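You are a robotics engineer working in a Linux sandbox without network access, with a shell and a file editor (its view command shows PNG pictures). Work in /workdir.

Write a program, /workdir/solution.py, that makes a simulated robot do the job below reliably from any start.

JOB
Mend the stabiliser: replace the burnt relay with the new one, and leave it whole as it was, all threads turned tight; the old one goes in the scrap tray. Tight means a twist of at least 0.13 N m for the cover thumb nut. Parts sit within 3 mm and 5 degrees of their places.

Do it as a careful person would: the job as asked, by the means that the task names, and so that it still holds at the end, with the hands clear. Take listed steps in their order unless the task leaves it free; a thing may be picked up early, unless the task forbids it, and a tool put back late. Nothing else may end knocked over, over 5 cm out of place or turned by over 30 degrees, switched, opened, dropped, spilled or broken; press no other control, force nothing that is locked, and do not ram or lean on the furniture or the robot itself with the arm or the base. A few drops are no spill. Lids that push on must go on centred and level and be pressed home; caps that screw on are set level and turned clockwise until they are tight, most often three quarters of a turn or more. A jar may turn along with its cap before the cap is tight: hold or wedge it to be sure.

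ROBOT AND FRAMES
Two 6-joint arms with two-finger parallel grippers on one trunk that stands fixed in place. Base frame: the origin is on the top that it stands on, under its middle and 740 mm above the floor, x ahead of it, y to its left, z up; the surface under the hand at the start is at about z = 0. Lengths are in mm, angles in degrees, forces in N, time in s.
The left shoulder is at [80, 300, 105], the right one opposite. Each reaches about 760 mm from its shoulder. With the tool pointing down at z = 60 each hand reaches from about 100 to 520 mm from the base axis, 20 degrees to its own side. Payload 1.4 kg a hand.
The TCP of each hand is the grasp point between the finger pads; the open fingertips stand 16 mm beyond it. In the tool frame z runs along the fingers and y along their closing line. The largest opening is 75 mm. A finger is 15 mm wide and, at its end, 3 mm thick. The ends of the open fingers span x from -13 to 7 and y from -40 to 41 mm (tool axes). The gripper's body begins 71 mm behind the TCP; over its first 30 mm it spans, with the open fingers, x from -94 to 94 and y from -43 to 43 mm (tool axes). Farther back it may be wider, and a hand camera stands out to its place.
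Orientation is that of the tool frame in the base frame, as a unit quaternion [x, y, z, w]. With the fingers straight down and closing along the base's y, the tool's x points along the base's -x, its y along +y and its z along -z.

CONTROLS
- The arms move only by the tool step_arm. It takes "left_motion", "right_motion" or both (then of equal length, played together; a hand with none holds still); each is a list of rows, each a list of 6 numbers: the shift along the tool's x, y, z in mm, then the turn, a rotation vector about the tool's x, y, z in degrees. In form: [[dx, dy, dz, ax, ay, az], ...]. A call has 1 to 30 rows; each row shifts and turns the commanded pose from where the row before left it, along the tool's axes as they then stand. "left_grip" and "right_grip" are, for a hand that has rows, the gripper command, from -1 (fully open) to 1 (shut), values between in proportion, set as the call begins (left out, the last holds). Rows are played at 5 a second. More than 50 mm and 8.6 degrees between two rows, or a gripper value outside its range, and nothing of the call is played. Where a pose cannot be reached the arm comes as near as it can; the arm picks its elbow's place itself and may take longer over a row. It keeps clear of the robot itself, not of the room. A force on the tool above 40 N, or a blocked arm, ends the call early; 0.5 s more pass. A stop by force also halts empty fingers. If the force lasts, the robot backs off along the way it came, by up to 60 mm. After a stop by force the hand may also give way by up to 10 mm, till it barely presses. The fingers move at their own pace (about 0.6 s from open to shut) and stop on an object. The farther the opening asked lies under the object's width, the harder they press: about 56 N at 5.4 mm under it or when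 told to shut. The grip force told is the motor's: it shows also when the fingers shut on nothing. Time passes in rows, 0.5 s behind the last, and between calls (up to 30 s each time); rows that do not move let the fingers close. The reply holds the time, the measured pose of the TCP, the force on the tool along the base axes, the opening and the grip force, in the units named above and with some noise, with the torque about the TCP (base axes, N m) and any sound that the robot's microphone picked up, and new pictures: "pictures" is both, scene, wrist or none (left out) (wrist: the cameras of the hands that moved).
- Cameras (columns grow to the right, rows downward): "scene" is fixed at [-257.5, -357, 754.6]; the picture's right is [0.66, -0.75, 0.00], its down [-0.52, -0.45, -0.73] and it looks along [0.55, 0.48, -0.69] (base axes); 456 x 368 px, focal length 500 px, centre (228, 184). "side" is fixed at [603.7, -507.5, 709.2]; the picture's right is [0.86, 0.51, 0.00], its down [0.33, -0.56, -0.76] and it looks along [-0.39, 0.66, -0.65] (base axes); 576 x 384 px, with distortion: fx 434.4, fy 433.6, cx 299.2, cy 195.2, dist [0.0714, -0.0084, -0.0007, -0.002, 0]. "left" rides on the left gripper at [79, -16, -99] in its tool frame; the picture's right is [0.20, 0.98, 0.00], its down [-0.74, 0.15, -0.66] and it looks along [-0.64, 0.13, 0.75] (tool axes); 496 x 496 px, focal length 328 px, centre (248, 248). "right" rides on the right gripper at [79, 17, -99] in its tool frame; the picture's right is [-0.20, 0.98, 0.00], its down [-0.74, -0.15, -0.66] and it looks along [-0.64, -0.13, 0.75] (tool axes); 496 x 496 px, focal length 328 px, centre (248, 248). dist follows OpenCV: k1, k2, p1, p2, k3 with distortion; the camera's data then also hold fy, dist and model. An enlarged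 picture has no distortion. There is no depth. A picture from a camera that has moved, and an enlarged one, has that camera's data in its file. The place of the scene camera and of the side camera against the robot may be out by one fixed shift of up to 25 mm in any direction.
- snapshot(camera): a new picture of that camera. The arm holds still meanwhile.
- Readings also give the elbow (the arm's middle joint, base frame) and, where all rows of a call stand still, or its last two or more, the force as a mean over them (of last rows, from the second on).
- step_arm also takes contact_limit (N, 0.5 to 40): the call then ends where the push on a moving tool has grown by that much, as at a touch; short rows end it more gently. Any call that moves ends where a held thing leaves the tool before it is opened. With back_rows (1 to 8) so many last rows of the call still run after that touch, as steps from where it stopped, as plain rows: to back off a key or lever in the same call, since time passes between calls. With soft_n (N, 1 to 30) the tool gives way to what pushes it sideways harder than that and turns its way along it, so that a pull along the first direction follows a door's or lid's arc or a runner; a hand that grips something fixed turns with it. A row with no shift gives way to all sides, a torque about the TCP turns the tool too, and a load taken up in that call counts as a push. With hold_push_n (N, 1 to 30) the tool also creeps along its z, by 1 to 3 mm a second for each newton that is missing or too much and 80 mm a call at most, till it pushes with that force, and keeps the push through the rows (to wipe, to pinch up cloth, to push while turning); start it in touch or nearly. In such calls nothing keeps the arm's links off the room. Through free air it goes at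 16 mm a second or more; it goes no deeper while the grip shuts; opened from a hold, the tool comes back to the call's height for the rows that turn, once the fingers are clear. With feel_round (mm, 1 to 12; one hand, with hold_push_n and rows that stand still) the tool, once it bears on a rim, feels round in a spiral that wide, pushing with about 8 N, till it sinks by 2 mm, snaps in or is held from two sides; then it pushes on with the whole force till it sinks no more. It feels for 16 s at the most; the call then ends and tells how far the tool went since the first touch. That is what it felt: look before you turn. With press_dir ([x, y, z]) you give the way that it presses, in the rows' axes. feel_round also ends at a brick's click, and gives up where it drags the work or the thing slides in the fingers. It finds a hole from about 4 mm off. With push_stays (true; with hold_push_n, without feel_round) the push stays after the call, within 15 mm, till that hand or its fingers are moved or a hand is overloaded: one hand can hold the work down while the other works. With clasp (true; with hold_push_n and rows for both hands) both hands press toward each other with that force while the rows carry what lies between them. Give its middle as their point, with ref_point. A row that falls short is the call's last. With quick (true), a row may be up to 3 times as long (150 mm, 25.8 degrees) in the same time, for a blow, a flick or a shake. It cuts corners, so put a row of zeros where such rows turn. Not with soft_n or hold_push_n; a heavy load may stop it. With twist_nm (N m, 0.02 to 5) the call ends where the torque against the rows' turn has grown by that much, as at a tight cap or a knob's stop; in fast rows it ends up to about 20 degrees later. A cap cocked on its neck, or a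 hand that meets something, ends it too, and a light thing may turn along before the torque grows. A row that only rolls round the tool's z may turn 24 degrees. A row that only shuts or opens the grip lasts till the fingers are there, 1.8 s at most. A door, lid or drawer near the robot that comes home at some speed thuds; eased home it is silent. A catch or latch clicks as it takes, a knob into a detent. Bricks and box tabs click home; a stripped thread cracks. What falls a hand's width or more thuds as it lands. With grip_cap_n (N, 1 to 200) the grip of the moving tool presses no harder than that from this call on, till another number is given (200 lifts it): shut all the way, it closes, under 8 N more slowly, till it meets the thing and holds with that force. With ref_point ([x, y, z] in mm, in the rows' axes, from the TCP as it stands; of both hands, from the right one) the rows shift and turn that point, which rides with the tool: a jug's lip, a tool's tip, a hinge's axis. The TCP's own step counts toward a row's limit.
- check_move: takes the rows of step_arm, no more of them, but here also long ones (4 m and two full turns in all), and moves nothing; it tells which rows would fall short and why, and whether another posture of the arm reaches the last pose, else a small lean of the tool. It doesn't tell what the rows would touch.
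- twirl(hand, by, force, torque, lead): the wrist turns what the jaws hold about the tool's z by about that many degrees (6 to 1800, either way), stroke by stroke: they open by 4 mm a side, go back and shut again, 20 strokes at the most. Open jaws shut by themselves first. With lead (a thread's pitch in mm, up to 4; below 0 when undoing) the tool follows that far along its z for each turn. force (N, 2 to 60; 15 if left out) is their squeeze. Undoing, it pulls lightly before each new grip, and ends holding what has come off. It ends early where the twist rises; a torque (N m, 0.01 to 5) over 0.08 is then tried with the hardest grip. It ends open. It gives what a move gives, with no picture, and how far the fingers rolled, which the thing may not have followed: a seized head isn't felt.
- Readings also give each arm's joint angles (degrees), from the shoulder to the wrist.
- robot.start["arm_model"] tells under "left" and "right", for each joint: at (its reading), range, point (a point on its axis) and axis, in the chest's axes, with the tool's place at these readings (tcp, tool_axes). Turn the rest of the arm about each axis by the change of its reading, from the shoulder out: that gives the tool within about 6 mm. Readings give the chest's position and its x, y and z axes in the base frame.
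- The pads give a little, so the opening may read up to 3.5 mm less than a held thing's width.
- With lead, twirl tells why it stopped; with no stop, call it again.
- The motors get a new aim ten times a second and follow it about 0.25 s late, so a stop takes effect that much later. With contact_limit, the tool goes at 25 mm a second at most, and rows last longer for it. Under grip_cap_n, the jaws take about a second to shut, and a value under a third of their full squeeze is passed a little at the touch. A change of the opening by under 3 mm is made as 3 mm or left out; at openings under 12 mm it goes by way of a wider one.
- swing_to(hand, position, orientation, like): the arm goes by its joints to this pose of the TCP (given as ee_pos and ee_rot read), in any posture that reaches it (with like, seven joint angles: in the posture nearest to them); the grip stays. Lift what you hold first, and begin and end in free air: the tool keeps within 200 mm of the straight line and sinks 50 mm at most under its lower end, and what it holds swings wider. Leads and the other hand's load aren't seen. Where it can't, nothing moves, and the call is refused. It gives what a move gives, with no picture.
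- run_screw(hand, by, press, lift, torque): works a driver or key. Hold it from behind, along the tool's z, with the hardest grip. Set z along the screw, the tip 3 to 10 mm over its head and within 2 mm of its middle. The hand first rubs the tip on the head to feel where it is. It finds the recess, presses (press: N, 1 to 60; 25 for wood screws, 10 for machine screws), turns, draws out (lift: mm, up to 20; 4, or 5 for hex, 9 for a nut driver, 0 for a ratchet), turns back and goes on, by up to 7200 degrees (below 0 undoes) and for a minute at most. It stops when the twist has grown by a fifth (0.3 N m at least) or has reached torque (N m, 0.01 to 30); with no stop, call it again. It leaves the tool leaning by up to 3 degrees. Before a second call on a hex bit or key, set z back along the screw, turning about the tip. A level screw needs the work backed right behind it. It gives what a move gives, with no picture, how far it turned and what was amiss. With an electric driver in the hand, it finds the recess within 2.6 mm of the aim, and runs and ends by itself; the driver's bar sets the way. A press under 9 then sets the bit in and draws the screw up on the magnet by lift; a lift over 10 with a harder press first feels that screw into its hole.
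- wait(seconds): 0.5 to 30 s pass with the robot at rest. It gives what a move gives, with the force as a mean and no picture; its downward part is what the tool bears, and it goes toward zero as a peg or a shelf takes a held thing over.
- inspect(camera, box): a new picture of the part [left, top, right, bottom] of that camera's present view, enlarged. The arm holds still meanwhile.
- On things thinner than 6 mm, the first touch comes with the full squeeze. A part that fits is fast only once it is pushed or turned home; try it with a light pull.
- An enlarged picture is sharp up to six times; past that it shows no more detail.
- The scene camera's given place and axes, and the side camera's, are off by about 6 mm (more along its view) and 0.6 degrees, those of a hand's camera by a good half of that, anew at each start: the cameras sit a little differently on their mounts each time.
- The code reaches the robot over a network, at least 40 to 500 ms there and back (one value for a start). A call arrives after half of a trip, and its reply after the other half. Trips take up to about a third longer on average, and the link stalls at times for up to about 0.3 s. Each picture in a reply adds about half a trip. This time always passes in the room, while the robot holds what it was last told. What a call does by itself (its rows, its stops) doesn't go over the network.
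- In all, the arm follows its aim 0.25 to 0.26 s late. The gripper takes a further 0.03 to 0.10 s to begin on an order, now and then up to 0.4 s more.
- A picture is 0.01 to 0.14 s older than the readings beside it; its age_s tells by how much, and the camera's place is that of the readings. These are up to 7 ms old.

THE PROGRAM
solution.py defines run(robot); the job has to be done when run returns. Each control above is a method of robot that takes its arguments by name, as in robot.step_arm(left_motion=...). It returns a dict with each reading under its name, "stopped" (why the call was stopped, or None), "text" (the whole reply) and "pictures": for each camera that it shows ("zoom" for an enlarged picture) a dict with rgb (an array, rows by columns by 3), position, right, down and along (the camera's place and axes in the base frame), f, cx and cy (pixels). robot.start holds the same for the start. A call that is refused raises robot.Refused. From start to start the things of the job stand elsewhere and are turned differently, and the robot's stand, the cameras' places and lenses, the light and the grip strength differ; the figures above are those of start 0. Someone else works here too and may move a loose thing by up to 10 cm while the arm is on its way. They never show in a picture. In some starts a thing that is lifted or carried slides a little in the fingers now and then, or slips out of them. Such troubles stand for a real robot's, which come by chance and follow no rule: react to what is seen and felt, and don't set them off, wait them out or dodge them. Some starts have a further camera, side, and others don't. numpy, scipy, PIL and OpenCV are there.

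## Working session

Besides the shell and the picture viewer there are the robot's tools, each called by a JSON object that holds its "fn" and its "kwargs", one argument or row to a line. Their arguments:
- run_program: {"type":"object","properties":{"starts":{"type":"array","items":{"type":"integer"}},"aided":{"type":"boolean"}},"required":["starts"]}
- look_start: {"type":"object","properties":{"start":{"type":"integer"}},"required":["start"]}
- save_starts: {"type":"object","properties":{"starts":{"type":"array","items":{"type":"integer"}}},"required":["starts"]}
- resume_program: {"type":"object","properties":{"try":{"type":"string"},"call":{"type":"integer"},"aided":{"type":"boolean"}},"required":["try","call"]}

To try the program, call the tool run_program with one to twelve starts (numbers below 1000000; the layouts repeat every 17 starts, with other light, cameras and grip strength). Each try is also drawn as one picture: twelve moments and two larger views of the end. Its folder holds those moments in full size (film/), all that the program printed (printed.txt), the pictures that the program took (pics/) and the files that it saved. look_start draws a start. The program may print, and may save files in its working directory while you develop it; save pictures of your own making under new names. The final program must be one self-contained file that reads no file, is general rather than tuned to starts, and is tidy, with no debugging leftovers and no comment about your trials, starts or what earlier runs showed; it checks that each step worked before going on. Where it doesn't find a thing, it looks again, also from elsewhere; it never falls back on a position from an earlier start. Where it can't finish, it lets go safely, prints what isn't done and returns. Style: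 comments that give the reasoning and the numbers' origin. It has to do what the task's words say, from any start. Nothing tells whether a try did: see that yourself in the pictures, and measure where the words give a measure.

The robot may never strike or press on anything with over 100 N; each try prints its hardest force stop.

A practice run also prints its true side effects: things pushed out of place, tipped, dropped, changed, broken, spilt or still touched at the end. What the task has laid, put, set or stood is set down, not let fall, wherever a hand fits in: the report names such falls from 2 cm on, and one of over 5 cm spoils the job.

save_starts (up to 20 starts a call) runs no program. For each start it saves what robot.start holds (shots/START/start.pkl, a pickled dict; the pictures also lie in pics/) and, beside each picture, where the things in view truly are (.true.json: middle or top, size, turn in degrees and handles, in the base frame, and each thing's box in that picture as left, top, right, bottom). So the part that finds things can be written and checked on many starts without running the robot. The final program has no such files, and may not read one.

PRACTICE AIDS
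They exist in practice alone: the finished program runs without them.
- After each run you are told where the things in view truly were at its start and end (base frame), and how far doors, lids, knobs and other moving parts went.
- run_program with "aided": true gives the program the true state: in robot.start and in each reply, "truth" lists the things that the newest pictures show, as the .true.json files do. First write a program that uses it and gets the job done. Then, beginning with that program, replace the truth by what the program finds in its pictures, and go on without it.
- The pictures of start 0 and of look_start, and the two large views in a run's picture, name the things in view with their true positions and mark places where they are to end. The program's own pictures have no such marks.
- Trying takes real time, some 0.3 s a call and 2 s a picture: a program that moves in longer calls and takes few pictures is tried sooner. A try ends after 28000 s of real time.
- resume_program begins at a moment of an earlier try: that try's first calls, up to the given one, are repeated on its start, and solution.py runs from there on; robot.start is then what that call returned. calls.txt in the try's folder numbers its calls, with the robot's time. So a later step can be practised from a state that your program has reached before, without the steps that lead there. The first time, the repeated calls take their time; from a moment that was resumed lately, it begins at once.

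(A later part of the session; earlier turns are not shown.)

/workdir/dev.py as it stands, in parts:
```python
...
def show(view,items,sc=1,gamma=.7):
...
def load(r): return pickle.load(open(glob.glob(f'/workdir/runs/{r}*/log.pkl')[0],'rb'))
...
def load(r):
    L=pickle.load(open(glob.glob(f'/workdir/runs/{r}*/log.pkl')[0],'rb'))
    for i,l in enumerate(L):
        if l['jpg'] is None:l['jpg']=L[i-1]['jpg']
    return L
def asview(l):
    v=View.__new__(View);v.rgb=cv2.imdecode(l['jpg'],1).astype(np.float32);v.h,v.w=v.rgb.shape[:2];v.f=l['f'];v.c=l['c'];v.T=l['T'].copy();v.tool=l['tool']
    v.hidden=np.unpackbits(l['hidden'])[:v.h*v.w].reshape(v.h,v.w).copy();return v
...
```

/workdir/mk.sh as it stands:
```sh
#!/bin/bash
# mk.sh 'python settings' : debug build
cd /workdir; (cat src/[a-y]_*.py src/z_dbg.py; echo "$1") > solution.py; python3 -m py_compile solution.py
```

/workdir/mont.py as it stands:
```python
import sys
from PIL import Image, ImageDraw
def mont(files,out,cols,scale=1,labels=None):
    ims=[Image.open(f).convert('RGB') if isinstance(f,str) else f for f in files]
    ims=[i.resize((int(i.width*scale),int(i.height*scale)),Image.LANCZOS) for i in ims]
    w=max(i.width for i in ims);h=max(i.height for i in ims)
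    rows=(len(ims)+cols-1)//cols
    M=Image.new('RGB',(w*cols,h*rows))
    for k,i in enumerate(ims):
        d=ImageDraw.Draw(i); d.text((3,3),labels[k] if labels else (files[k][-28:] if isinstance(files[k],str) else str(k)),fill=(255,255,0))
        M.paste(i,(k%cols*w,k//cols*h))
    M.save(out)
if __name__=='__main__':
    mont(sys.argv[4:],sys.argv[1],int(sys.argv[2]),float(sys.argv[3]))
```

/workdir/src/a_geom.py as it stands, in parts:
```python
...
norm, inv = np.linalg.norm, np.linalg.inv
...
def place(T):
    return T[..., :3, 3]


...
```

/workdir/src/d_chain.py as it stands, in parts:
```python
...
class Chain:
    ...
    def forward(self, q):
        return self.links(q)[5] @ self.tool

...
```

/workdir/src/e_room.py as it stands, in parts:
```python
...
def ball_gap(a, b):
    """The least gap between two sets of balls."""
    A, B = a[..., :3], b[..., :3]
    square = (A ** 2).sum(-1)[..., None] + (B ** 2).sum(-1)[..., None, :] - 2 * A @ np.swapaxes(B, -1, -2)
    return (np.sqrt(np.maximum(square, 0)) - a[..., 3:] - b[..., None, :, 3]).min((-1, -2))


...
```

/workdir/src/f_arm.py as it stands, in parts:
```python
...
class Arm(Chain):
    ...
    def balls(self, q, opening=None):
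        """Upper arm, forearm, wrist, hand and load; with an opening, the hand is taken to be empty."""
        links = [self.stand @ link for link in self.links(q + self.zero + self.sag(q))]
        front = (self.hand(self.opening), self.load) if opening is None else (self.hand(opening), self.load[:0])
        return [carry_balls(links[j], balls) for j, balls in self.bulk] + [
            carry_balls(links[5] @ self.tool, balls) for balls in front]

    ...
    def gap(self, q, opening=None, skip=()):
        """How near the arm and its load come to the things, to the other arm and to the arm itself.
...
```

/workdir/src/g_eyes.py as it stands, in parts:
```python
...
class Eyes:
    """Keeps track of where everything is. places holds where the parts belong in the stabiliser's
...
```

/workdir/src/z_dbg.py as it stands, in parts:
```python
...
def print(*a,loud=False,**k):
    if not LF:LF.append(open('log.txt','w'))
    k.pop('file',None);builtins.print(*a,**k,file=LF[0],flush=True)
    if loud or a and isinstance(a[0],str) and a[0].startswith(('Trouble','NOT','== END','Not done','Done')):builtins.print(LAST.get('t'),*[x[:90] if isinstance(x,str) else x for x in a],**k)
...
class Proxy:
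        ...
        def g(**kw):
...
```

```bash
cd /workdir && cat > x/body2.py <<'E'
from dev import *
import pickle
rows=pickle.load(open('x/bodyrows.pkl','rb'));S=pickle.load(open('shots/0/start.pkl','rb'))
class R: start=S
e=Eyes(R);A={a.side:a for a in e.arms}
for a in e.arms:a.sag=lambda q:0*q;a.stand=np.eye(4)
H=[(A[s],A[s].balls(q,75),q) for s,h,q,_ in rows if h]
def near(a,B):
    p=place(a.forward(B[2]))
G=[]
for a,B,q in H:
    up,fo,wr,ha,_=B;b=np.vstack([wr,ha]);g={}
    for n in('mast','foot',a.side):
        g[n if n in('mast','foot') else 'base']=e.room.gap(b,[x for x in('mast','foot','left','right','table') if x!=n])
    g['up']=ball_gap(ha,up);G.append(g)
for n in('mast','foot','base','up'):
    v=[g[n] for g in G if min(g,key=g.get)==n];print(n,len(v),np.percentile(v,[5,25,50,75,90,97]))
# fit own-base model
I=[i for i,g in enumerate(G) if min(g,key=g.get) in('base','up')]
def model(x,i):
    a,B,q=H[i];b=np.vstack([B[2],B[3]]).copy();b[:,:3]-=a.base
    def box(lo,hi):
        d=np.maximum(np.array(lo)-b[:,:3],b[:,:3]-np.array(hi));return (norm(np.maximum(d,0),axis=1)+np.minimum(d.max(1),0)-b[:,3]).min()
    return [box((-x[0],-x[1],0),(x[2],x[1],x[3])),box((-x[4],-x[5],-50),(x[6],x[5],x[7])),ball_gap(B[3],B[0])-x[8]]
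x0=np.array([55,55,60,135,36,100,36,20,5.])
r=least_squares(lambda x:np.r_[[min(model(x,i)) for i in I],(x-x0)/10],x0,loss='soft_l1',f_scale=4);print(r.x,np.percentile(r.fun[:len(I)],[5,25,50,75,90,97]))
print(np.bincount([np.argmin(model(r.x,i)) for i in I]))
I=[i for i,g in enumerate(G) if min(g,key=g.get) not in('base','up')]
for k,nm in enumerate(['wrist','fingers','body','cam']):
    v=[]
    for i in I:
        a,B,q=H[i];ha=B[3];g=[e.room.gap(b,('left','right','table')) for b in(B[2],ha[:26],ha[26:-3],ha[-3:])]
        if np.argmin(g)==k:v.append(min(g))
    print(nm,len(v),np.percentile(v,[5,25,50,75,90,97]) if v else '')
E
python3 -c "exec(open('x/body2.py').read())"
```

```text
mast 28 [-16.77 -13.04  -7.75  -2.71   2.87   4.99]
foot 79 [-19.69 -15.32  -6.72  -0.45   4.13   8.93]
base 217 [-3.09  8.35 13.59 23.52 31.55 40.81]
up 45 [-11.95  -5.44   0.84   5.68  15.33  18.83]
[ 32.52  54.16  55.14 128.48  15.77 166.6  -49.48 170.2   -1.51] [-14.83  -5.17   0.03   5.05  13.86  22.38]
[154  71  37]
wrist 1 [16.96 16.96 16.96 16.96 16.96 16.96]
fingers 53 [-18.86 -13.52  -4.64   3.51   4.99   8.33]
body 28 [-18.5  -14.99  -8.54  -2.95   1.98   3.8 ]
cam 25 [-22.06 -16.73 -12.16  -6.19  -2.27  -0.97]
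```

```bash
cd /workdir && ./mk.sh '
def run(robot):
    job=Job(Proxy(robot));out=[]
    a=job.arms[0]
    def jac(q):
        return np.array([np.r_[(place(a.forward(q+d))-place(a.forward(q)))/1000,np.radians(rotvec(a.forward(q+d)@inv(a.forward(q))))]/np.radians(.01) for d in np.eye(6)*.01]).T
    for tilt,yaw,K in((40,0,10),(58,25,10),(20,0,10)):
        T=tool_pose(vector(330,380,0),18+yaw,tilt,0)@shift(z=-16)
        a.move(shift(z=40)@T,grip=0);a.move(shift(z=10)@T);a.lower(T,-15,3,10)
        qc=a.q.copy();q0=a.q.copy();J=jac(q0);p0=place(a.read)
        tipF=np.r_[0,0,-2,np.cross(a.read[:3,2]*.016,[0,0,-2])]
        dq=np.degrees(J.T@tipF/np.array([80,80,80,K,K,K]))
        for i in range(18):
            P=a.forward(np.array([qc,qc+dq]));qc=qc+dq
            s=a.play([unscrew(inv(P[0])@P[1]),np.zeros(6),np.zeros(6)])
            tau=-jac(a.q).T@np.r_[a.force,a.torque]
            out.append((tilt,qc-a.q,tau));print(tilt,2*i+2,a.force,place(a.read)-p0,"lead",qc-a.q,"tau",tau,"dq",a.q-q0,s and s[:60],loud=True)
            if s:break
        else:
            P=a.forward(np.linspace(qc,q0,12));a.play(unscrew(inv(P[:-1])@P[1:]))
        a.move(shift(z=40)@T)
    pickle.dump(out,open("k.pkl","wb"))
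'
```

```text
(no output)
```

{"fn": "run_program", "kwargs": {
  "starts": [0],
  "aided": true
}}

```text
start 0: the program ran to its end; ended at 125 s after 88 calls; force stops 4, the hardest at 47 N; side effects: none; picture: runs/037_start0/film.png
truly, at the start (base frame, mm): stabiliser cover middle [253.0, 10.0, 99.0], turned -90.0 degrees; new relay middle [359.0, 175.0, 18.0], turned 20.0 degrees; cover thumb nut middle [289.0, -62.0, 129.0], turned -90.0 degrees; cover thumb nut middle [217.0, 82.0, 129.0], turned -90.0 degrees; scrap top [238.0, -220.0, 4.0], turned -90.0 degrees; scrap tray middle [238.0, -220.0, 13.0], turned -90.0 degrees; relay holder middle [223.0, 210.0, 10.0], turned -90.0 degrees; leaflet middle [547.0, 65.0, 133.0], turned -99.0 degrees; voltage stabiliser middle [253.0, 10.0, 67.0], turned -90.0 degrees
truly, at the end (base frame, mm): stabiliser cover middle [253.0, 10.0, 99.0], turned -90.0 degrees; new relay middle [359.0, 175.0, 18.0], turned 20.0 degrees; cover thumb nut middle [289.0, -62.0, 129.0], turned -90.0 degrees; cover thumb nut middle [217.0, 82.0, 129.0], turned -90.0 degrees; scrap top [238.0, -220.0, 4.0], turned -90.0 degrees; relay holder middle [223.0, 210.0, 10.0], turned -90.0 degrees; scrap tray middle [238.0, -220.0, 13.0], turned -90.0 degrees; voltage stabiliser middle [253.0, 10.0, 67.0], turned -90.0 degrees; leaflet middle [547.0, 65.0, 133.0], turned -99.0 degrees
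.2] [-0.3 -0.3 -0.4] lead [-0.1  0.8  0.8  1.  -0.  -0.1] tau [-0.   3.   2.  -0.5 -0.   0. ] dq [0.1 0.  0.  0.1 0.  0.1] None
99.7 20 6 [-2.8 -0.5 15. ] [-0.5 -0.6 -0.4] lead [-0.1  1.1  1.1  1.5 -0.1 -0.1] tau [ 0.   3.5  2.9 -0.2 -0.1  0.1] dq [0.1 0.  0.1 0.1 0.1 0.1] None
101.2 20 8 [-5.4 -1.9 18.2] [-0.7 -0.5 -0.7] lead [-0.   1.4  1.6  1.9 -0.  -0.1] tau [-0.1  4.1  2.8 -0.7  0.   0. ] dq [0.  0.1 0.  0.2 0.  0.1] None
102.8 20 10 [-3.5 -0.7 19.7] [-0.6 -0.8 -1.2] lead [-0.1  1.5  2.2  2.2 -0.1 -0.1] tau [ 0.   4.7  3.9 -0.1 -0.   0.1] dq [ 0.1  0.4 -0.2  0.4  0.   0.1] None
104.3 20 12 [-3.4 -0.5 20.9] [-1.1 -0.3 -2. ] lead [-0.   1.7  2.5  2.7 -0.2 -0.1] tau [ 0.1  5.   4.3 -0.1 -0.1  0.1] dq [ 0.   0.6 -0.2  0.5  0.1  0.1] None
105.9 20 14 [-2.7 -0.8 24.2] [-1.6 -1.1 -3.7] lead [-0.2  1.7  2.9  3.2 -0.2 -0.1] tau [-0.1  5.9  5.3  0.2  0.1  0.1] dq [ 0.2  0.9 -0.2  0.5  0.1  0.1] None
107.4 20 16 [ 0.8  0.  23.5] [-2.9 -1.3 -4.5] lead [-0.1  2.   3.1  3.7 -0.2 -0.1] tau [-0.1  5.9  6.3  0.9 -0.   0. ] dq [0.1 1.  0.  0.5 0.1 0.1] None
108.9 20 18 [-1.8  0.3 24.4] [-4.  -1.4 -5.4] lead [-0.1  2.4  3.3  4.4 -0.2 -0.1] tau [ 0.2  5.9  5.6  0.4 -0.1  0.1] dq [0.1 1.  0.2 0.4 0.1 0.1] None
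110.4 20 20 [-0.5  0.  27.5] [-4.4 -1.5 -5.8] lead [-0.1  2.8  3.7  4.9 -0.2 -0.1] tau [-0.   6.8  6.9  0.7 -0.   0.1] dq [0.1 1.  0.2 0.4 0.1 0.1] None
111.9 20 22 [-2.6 -1.8 28.8] [-4.8 -1.5 -6.2] lead [-0.   3.   4.1  5.3 -0.2 -0.1] tau [-0.3  7.   6.4  0.3  0.1 -0. ] dq [0.  1.1 0.2 0.5 0.1 0.1] None
113.5 20 24 [-2.  -1.1 30.1] [-5.1 -1.6 -6.4] lead [-0.   3.4  4.5  5.8 -0.2 -0.1] tau [-0.1  7.4  6.9  0.4  0.  -0. ] dq [0.  1.1 0.2 0.6 0.1 0.1] None
115.1 20 26 [-2.1 -1.3 32.3] [-5.3 -1.6 -6.6] lead [-0.   3.8  4.8  6.3 -0.3 -0.1] tau [-0.2  7.8  7.4  0.4  0.1  0. ] dq [0.  1.1 0.3 0.6 0.1 0.1] None
116.7 20 28 [-2.7 -0.5 35.4] [-5.7 -2.  -6.9] lead [-0.1  4.1  5.2  6.7 -0.3 -0.1] tau [ 0.   8.6  8.1  0.5 -0.1  0.1] dq [0.1 1.2 0.3 0.7 0.1 0.1] None
118.2 20 30 [-2.1 -0.2 37.3] [-6.2 -2.1 -7.1] lead [-0.1  4.4  5.6  7.2 -0.3 -0.1] tau [ 0.1  9.2  8.8  0.7 -0.   0.1] dq [0.1 1.2 0.3 0.7 0.1 0.1] None
119.7 20 32 [-0.9 -0.2 38.4] [-6.6 -2.1 -7.3] lead [-0.1  4.8  6.   7.7 -0.3 -0.1] tau [-0.   9.4  9.4  0.9 -0.   0.1] dq [0.1 1.2 0.3 0.8 0.1 0.1] None
121.1 20 34 [-1.8  0.5  8.1] [-0.1 -0.9  0.1] lead [-0.2  6.1  7.1  8.4 -0.2 -0.1] tau [ 0.3  2.   1.6 -0.  -0.1  0. ] dq [ 0.2  0.3 -0.4  0.6  0.   0.1] stopped in row 2 (left hand): the force on the tool passed i
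```

```bash
cd /workdir && cat runs/037*/log.txt | cut -c1-250
```

```text
   lower  (-15, 3, 10) [ 0.1  0.2 -0. ] [0.8 0.6 7.6] [-6.2 -2.6 13.6]
40 2 [-4.9 -2.4 13.5] [-0.6 -0.2 -0.5] lead [ 0.   0.6  0.3  1.6 -0.   0. ] tau [-0.2  2.7  2.6  0.3  0.1 -0. ] dq [ 0.  -0.2  0.2 -0.1  0.   0. ] None
40 4 [-6.3 -2.3 15.5] [-1.  -0.3 -0.9] lead [ 0.   0.9  0.8  3.1 -0.1  0.1] tau [-0.1  3.2  3.   0.4  0.  -0. ] dq [ 0.  -0.1  0.2 -0.1  0.  -0.1] None
40 6 [-4.9 -1.9 16.9] [-1.7 -0.5 -2.3] lead [-0.1  1.   1.3  4.6 -0.1  0.1] tau [-0.1  3.7  3.9  0.8  0.  -0. ] dq [ 0.1  0.1  0.2 -0.1  0.  -0.1] None
40 8 [-4.9 -1.3 17.3] [-2.4 -0.4 -3.7] lead [ 0.   1.2  1.7  6.1 -0.2  0.1] tau [ 0.   3.8  4.1  0.9 -0.1  0. ] dq [ 0.   0.3  0.3 -0.1  0.1 -0.1] None
40 10 [-3.4 -3.6 20.1] [-2.9 -0.3 -4.1] lead [ 0.1  1.6  2.1  7.6 -0.   0.1] tau [-0.6  4.6  5.3  1.4  0.3 -0.1] dq [-0.1  0.3  0.4 -0.1 -0.1 -0.1] None
40 12 [-3.4 -1.7 19.7] [-3.3 -0.4 -4.4] lead [ 0.1  2.   2.6  9.1 -0.2  0.1] tau [-0.1  4.6  5.4  1.5 -0.  -0. ] dq [-0.1  0.3  0.4 -0.1  0.  -0.1] None
40 14 [-4.9 -1.6 21.8] [-4.4 -1.1 -5.3] lead [ 0.   2.3  2.9 10.4 -0.2  0.1] tau [-0.   5.   5.6  1.5 -0.  -0. ] dq [ 0.   0.3  0.6  0.1  0.  -0.1] None
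40 16 [-4.6 -0.3 22.1] [-5.6 -1.6 -6.3] lead [-0.1  2.7  3.3 11.8 -0.3  0.1] tau [ 0.3  5.1  5.9  1.6 -0.2  0.1] dq [ 0.1  0.3  0.7  0.2  0.1 -0.1] None
40 18 [-5.6 -1.8 26.4] [-7.4 -1.5 -7.8] lead [ 0.1  3.   3.7 13.1 -0.3  0.2] tau [-0.   6.   6.9  1.9 -0.1  0. ] dq [-0.1  0.4  0.8  0.4  0.  -0.2] None
40 20 [-3.6 -0.7 27.7] [-7.6 -2.  -8.1] lead [-0.1  3.4  4.1 14.7 -0.4  0.2] tau [ 0.1  6.5  8.   2.4 -0.2  0. ] dq [ 0.1  0.4  0.9  0.4  0.1 -0.2] None
40 22 [-5.3 -1.5 27.8] [-7.8 -1.6 -8.2] lead [ 0.1  3.7  4.6 16.2 -0.4  0.2] tau [ 0.   6.4  7.4  2.1 -0.1  0. ] dq [-0.1  0.4  0.9  0.4  0.1 -0.2] None
40 24 [-5.3 -0.9 28.2] [-7.8 -1.6 -8.2] lead [ 0.1  4.1  5.2 17.7 -0.5  0.2] tau [ 0.2  6.5  7.6  2.2 -0.2  0. ] dq [-0.1  0.4  0.9  0.4  0.1 -0.2] None
40 26 [-5.5 -3.  28.8] [-7.8 -1.6 -8.2] lead [ 0.1  4.5  5.7 19.2 -0.5  0.2] tau [-0.3  6.6  7.6  2.1  0.1 -0. ] dq [-0.1  0.4  0.9  0.4  0.1 -0.2] None
40 28 [-5.  -2.7 28.9] [-7.8 -1.6 -8.2] lead [ 0.1  4.9  6.2 20.7 -0.5  0.2] tau [-0.3  6.7  7.8  2.2  0.1 -0. ] dq [-0.1  0.4  0.9  0.4  0.1 -0.2] None
40 30 [-4.4 -1.4 28.4] [-7.8 -1.6 -8.2] lead [ 0.1  5.2  6.7 22.2 -0.5  0.2] tau [-0.   6.6  8.   2.4 -0.1 -0. ] dq [-0.1  0.4  0.9  0.4  0.1 -0.2] None
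40 32 [-4.3 -1.6 27.9] [-7.8 -1.6 -8.2] lead [ 0.1  5.6  7.2 23.7 -0.6  0.2] tau [-0.1  6.5  7.8  2.3 -0.  -0. ] dq [-0.1  0.4  0.9  0.4  0.1 -0.2] None
40 34 [-5.5 -2.2 28. ] [-7.8 -1.6 -8.2] lead [ 0.1  6.   7.7 25.2 -0.6  0.2] tau [-0.1  6.4  7.4  2.   0.  -0. ] dq [-0.1  0.4  0.9  0.4  0.1 -0.2] None
40 36 [-5.3 -2.4 27.6] [-7.8 -1.6 -8.2] lead [ 0.1  6.4  8.2 26.7 -0.6  0.2] tau [-0.2  6.3  7.3  2.   0.1 -0. ] dq [-0.1  0.4  0.9  0.4  0.1 -0.2] None
   ! 47.9 stopped in row 1 (left hand): the force on the tool passed its limit at 46 N (the readings are from after the stop); the  move
   ! 58.8 stopped in row 1 (left hand): the force on the tool passed its limit at 47 N (the readings are from after the stop); the  lower
   lower  (-15, 3, 10) [0.1 0.1 0.8] [ 2.3 -1.3 22.6] [-4.5  2.2 16.2]
58 2 [-4.6  4.4 16.9] [ 0.  -1.3 -1.4] lead [-0.3 -0.   0.7  1.3 -0.8 -0.2] tau [ 0.6  1.9  2.6 -0.3  0.1  0.6] dq [ 0.3  0.4 -0.2  0.4  0.1  0.2] None
58 4 [-2.6  5.9 18.5] [-0.8 -1.2 -2.6] lead [-0.3  0.   1.2  2.9 -1.5 -0.2] tau [0.9 2.3 3.6 0.1 0.  0.6] dq [ 0.3  0.7 -0.2  0.5  0.1  0.2] None
58 6 [ 0.6  6.1 20.6] [-1.6 -1.  -3.6] lead [-0.3  0.3  1.7  4.3 -2.4 -0.4] tau [0.7 2.9 5.1 0.8 0.1 0.5] dq [ 0.3  0.8 -0.2  0.8  0.3  0.4] None
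58 8 [-0.3  5.5 22.6] [-2.7 -0.7 -4.1] lead [-0.3  0.5  2.2  5.7 -3.2 -0.7] tau [0.7 3.1 5.3 0.7 0.1 0.5] dq [ 0.3  0.9 -0.2  1.1  0.4  0.7] None
58 10 [ 0.   9.9 22.6] [-3.5 -0.3 -5.5] lead [-0.2  0.6  3.1  6.9 -4.1 -1.1] tau [ 1.7  3.   5.2  0.6 -0.3  0.7] dq [ 0.2  1.2 -0.5  1.6  0.5  1.1] None
58 12 [ 1.1  9.5 23.6] [-6.3 -0.3 -8.7] lead [-0.2  0.5  3.6  7.8 -4.8 -1.3] tau [ 1.6  3.3  5.9  0.9 -0.3  0.5] dq [ 0.2  1.6 -0.5  2.3  0.5  1.3] None
58 14 [ 4.2  9.6 24.7] [-6.9 -0.4 -9.7] lead [-0.1  0.9  4.   9.2 -5.2 -1.3] tau [ 1.5  3.7  7.2  1.5 -0.3  0.5] dq [ 0.1  1.6 -0.4  2.6  0.2  1.3] None
58 16 [ 1.8 10.1 28.9] [ -7.4  -0.5 -10.8] lead [-0.   0.9  4.6 10.7 -5.8 -1.3] tau [ 1.7  4.2  7.4  1.3 -0.4  0.6] dq [ 0.   1.9 -0.5  2.8  0.1  1.3] None
58 18 [ 3.2 12.  31. ] [ -7.7  -0.6 -11.8] lead [ 0.2  1.2  5.1 12.4 -6.1 -1.4] tau [ 2.1  4.6  8.4  1.6 -0.5  0.5] dq [-0.2  2.  -0.5  2.8 -0.3  1.4] None
   ! 78.0 stopped in row 3 (left hand): the force on the tool passed its limit at 42 N (the readings are from after the stop); the  
58 20 [-2.1  1.5  6.8] [ 0.8  1.1 -3.1] lead [ 0.3  1.6  6.5 15.5 -7.2 -0.7] tau [ 0.4  0.5  0.7 -0.4  0.1  0.1] dq [-0.3  2.  -1.4  1.4  0.1  0.7] stopped in row 3 (left hand): the force on the tool passed i
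   lower  (-15, 3, 10) [-0.   0.1 -0. ] [0.  0.2 3.3] [-5.4 -3.3 10.4]
20 2 [-4.2 -1.6 12.3] [-0.1 -0.1 -0.2] lead [-0.   0.4  0.4  0.4 -0.  -0.1] tau [-0.1  2.7  1.7 -0.6  0.1  0. ] dq [0.  0.  0.  0.1 0.  0.1] None
20 4 [-4.  -1.2 13.2] [-0.3 -0.3 -0.4] lead [-0.1  0.8  0.8  1.  -0.  -0.1] tau [-0.   3.   2.  -0.5 -0.   0. ] dq [0.1 0.  0.  0.1 0.  0.1] None
20 6 [-2.8 -0.5 15. ] [-0.5 -0.6 -0.4] lead [-0.1  1.1  1.1  1.5 -0.1 -0.1] tau [ 0.   3.5  2.9 -0.2 -0.1  0.1] dq [0.1 0.  0.1 0.1 0.1 0.1] None
20 8 [-5.4 -1.9 18.2] [-0.7 -0.5 -0.7] lead [-0.   1.4  1.6  1.9 -0.  -0.1] tau [-0.1  4.1  2.8 -0.7  0.   0. ] dq [0.  0.1 0.  0.2 0.  0.1] None
20 10 [-3.5 -0.7 19.7] [-0.6 -0.8 -1.2] lead [-0.1  1.5  2.2  2.2 -0.1 -0.1] tau [ 0.   4.7  3.9 -0.1 -0.   0.1] dq [ 0.1  0.4 -0.2  0.4  0.   0.1] None
20 12 [-3.4 -0.5 20.9] [-1.1 -0.3 -2. ] lead [-0.   1.7  2.5  2.7 -0.2 -0.1] tau [ 0.1  5.   4.3 -0.1 -0.1  0.1] dq [ 0.   0.6 -0.2  0.5  0.1  0.1] None
20 14 [-2.7 -0.8 24.2] [-1.6 -1.1 -3.7] lead [-0.2  1.7  2.9  3.2 -0.2 -0.1] tau [-0.1  5.9  5.3  0.2  0.1  0.1] dq [ 0.2  0.9 -0.2  0.5  0.1  0.1] None
20 16 [ 0.8  0.  23.5] [-2.9 -1.3 -4.5] lead [-0.1  2.   3.1  3.7 -0.2 -0.1] tau [-0.1  5.9  6.3  0.9 -0.   0. ] dq [0.1 1.  0.  0.5 0.1 0.1] None
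20 18 [-1.8  0.3 24.4] [-4.  -1.4 -5.4] lead [-0.1  2.4  3.3  4.4 -0.2 -0.1] tau [ 0.2  5.9  5.6  0.4 -0.1  0.1] dq [0.1 1.  0.2 0.4 0.1 0.1] None
20 20 [-0.5  0.  27.5] [-4.4 -1.5 -5.8] lead [-0.1  2.8  3.7  4.9 -0.2 -0.1] tau [-0.   6.8  6.9  0.7 -0.   0.1] dq [0.1 1.  0.2 0.4 0.1 0.1] None
20 22 [-2.6 -1.8 28.8] [-4.8 -1.5 -6.2] lead [-0.   3.   4.1  5.3 -0.2 -0.1] tau [-0.3  7.   6.4  0.3  0.1 -0. ] dq [0.  1.1 0.2 0.5 0.1 0.1] None
20 24 [-2.  -1.1 30.1] [-5.1 -1.6 -6.4] lead [-0.   3.4  4.5  5.8 -0.2 -0.1] tau [-0.1  7.4  6.9  0.4  0.  -0. ] dq [0.  1.1 0.2 0.6 0.1 0.1] None
20 26 [-2.1 -1.3 32.3] [-5.3 -1.6 -6.6] lead [-0.   3.8  4.8  6.3 -0.3 -0.1] tau [-0.2  7.8  7.4  0.4  0.1  0. ] dq [0.  1.1 0.3 0.6 0.1 0.1] None
20 28 [-2.7 -0.5 35.4] [-5.7 -2.  -6.9] lead [-0.1  4.1  5.2  6.7 -0.3 -0.1] tau [ 0.   8.6  8.1  0.5 -0.1  0.1] dq [0.1 1.2 0.3 0.7 0.1 0.1] None
20 30 [-2.1 -0.2 37.3] [-6.2 -2.1 -7.1] lead [-0.1  4.4  5.6  7.2 -0.3 -0.1] tau [ 0.1  9.2  8.8  0.7 -0.   0.1] dq [0.1 1.2 0.3 0.7 0.1 0.1] None
20 32 [-0.9 -0.2 38.4] [-6.6 -2.1 -7.3] lead [-0.1  4.8  6.   7.7 -0.3 -0.1] tau [-0.   9.4  9.4  0.9 -0.   0.1] dq [0.1 1.2 0.3 0.8 0.1 0.1] None
   ! 121.1 stopped in row 2 (left hand): the force on the tool passed its limit at 41 N (the readings are from after the stop); the  
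20 34 [-1.8  0.5  8.1] [-0.1 -0.9  0.1] lead [-0.2  6.1  7.1  8.4 -0.2 -0.1] tau [ 0.3  2.   1.6 -0.  -0.1  0. ] dq [ 0.2  0.3 -0.4  0.6  0.   0.1] stopped in row 2 (left hand): the force on the tool passed i
```

```bash
cd /workdir && python3 - <<'E'
from mont import mont
from PIL import Image
import glob
from dev import *
L=load('032_start6')
idx=[i for i,l in enumerate(L) if 'look_inside' in l['tag'] or 'recover/study' in l['tag']]
print([(i,L[i]['tag']) for i in idx])
L2=load('032_start2');idx2=[i for i,l in enumerate(L2) if 'put_cover_on/study' in l['tag']]
mont([show(asview(L[idx[0]]),[]),show(asview(L[idx[-1]]),[]),show(asview(L2[idx2[0]]),[])],'v/a.png',3,1.1,['a','b','c'])
E
cat shots/6/pics/000_scene.true.json | head -50
```

```text
[(76, 'look_inside/study/confirm:chassis'), (77, 'look_inside/<genexpr>:chassis'), (78, 'look_inside/<genexpr>:chassis'), (79, 'look_inside/read_key/study/confirm:burnt relay'), (100, 'recover/study/confirm:chassis')]
{"time_s": 0.0, "things": [{"name": "stabiliser cover", "centre": [253.0, -90.0, 99.0], "size": [186.0, 122.0, 106.0], "yaw": -90.0, "tilt": 0, "foot_top_z": [46.0, 152.0], "handles": [[253.0, -90.0, 146.0]], "box": [139, 130, 229, 231]}, {"name": "new relay", "centre": [44.0, 100.0, 18.0], "size": [35.0, 35.0, 67.0], "yaw": -78.0, "tilt": 90, "foot_top_z": [0.0, 35.0], "box": [235, 282, 257, 320]}, {"name": "cover thumb nut", "centre": [289.0, -162.0, 129.0], "size": [22.0, 22.0, 13.0], "yaw": -90.0, "tilt": 0, "foot_top_z": [122.0, 135.0], "box": [179, 131, 190, 142]}, {"name": "cover thumb nut", "centre": [217.0, -18.0, 129.0], "size": [22.0, 22.0, 13.0], "yaw": -90.0, "tilt": 0, "foot_top_z": [122.0, 135.0], "box": [180, 190, 192, 202]}, {"name": "scrap", "top": [238.0, -320.0, 4.0], "size": [114.0, 94.0], "yaw":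 -90.0}, {"name": "scrap tray", "centre": [238.0, -320.0, 13.0], "size": [120.0, 100.0, 25.0], "yaw": -90.0, "tilt": 0, "foot_top_z": [0.0, 25.0], "box": [206, 108, 258, 155]}, {"name": "voltage stabiliser", "centre": [253.0, -90.0, 67.0], "size": [192.0, 128.0, 133.0], "yaw": -90.0, "tilt": 0, "foot_top_z": [0.0, 133.0], "box": [143, 135, 231, 242]}, {"name": "relay holder", "centre": [223.0, 110.0, 10.0], "size": [60.0, 60.0, 20.0], "yaw": -90.0, "tilt": 0, "foot_top_z": [0.0, 20.0], "box": [140, 258, 181, 297]}, {"name": "leaflet", "centre": [533.0, 7.0, 133.0], "size": [420.0, 193.0, 265.0], "yaw": -85.0, "tilt": 0, "foot_top_z": [0.0, 265.0], "box": [0, 42, 137, 283]}]}
```

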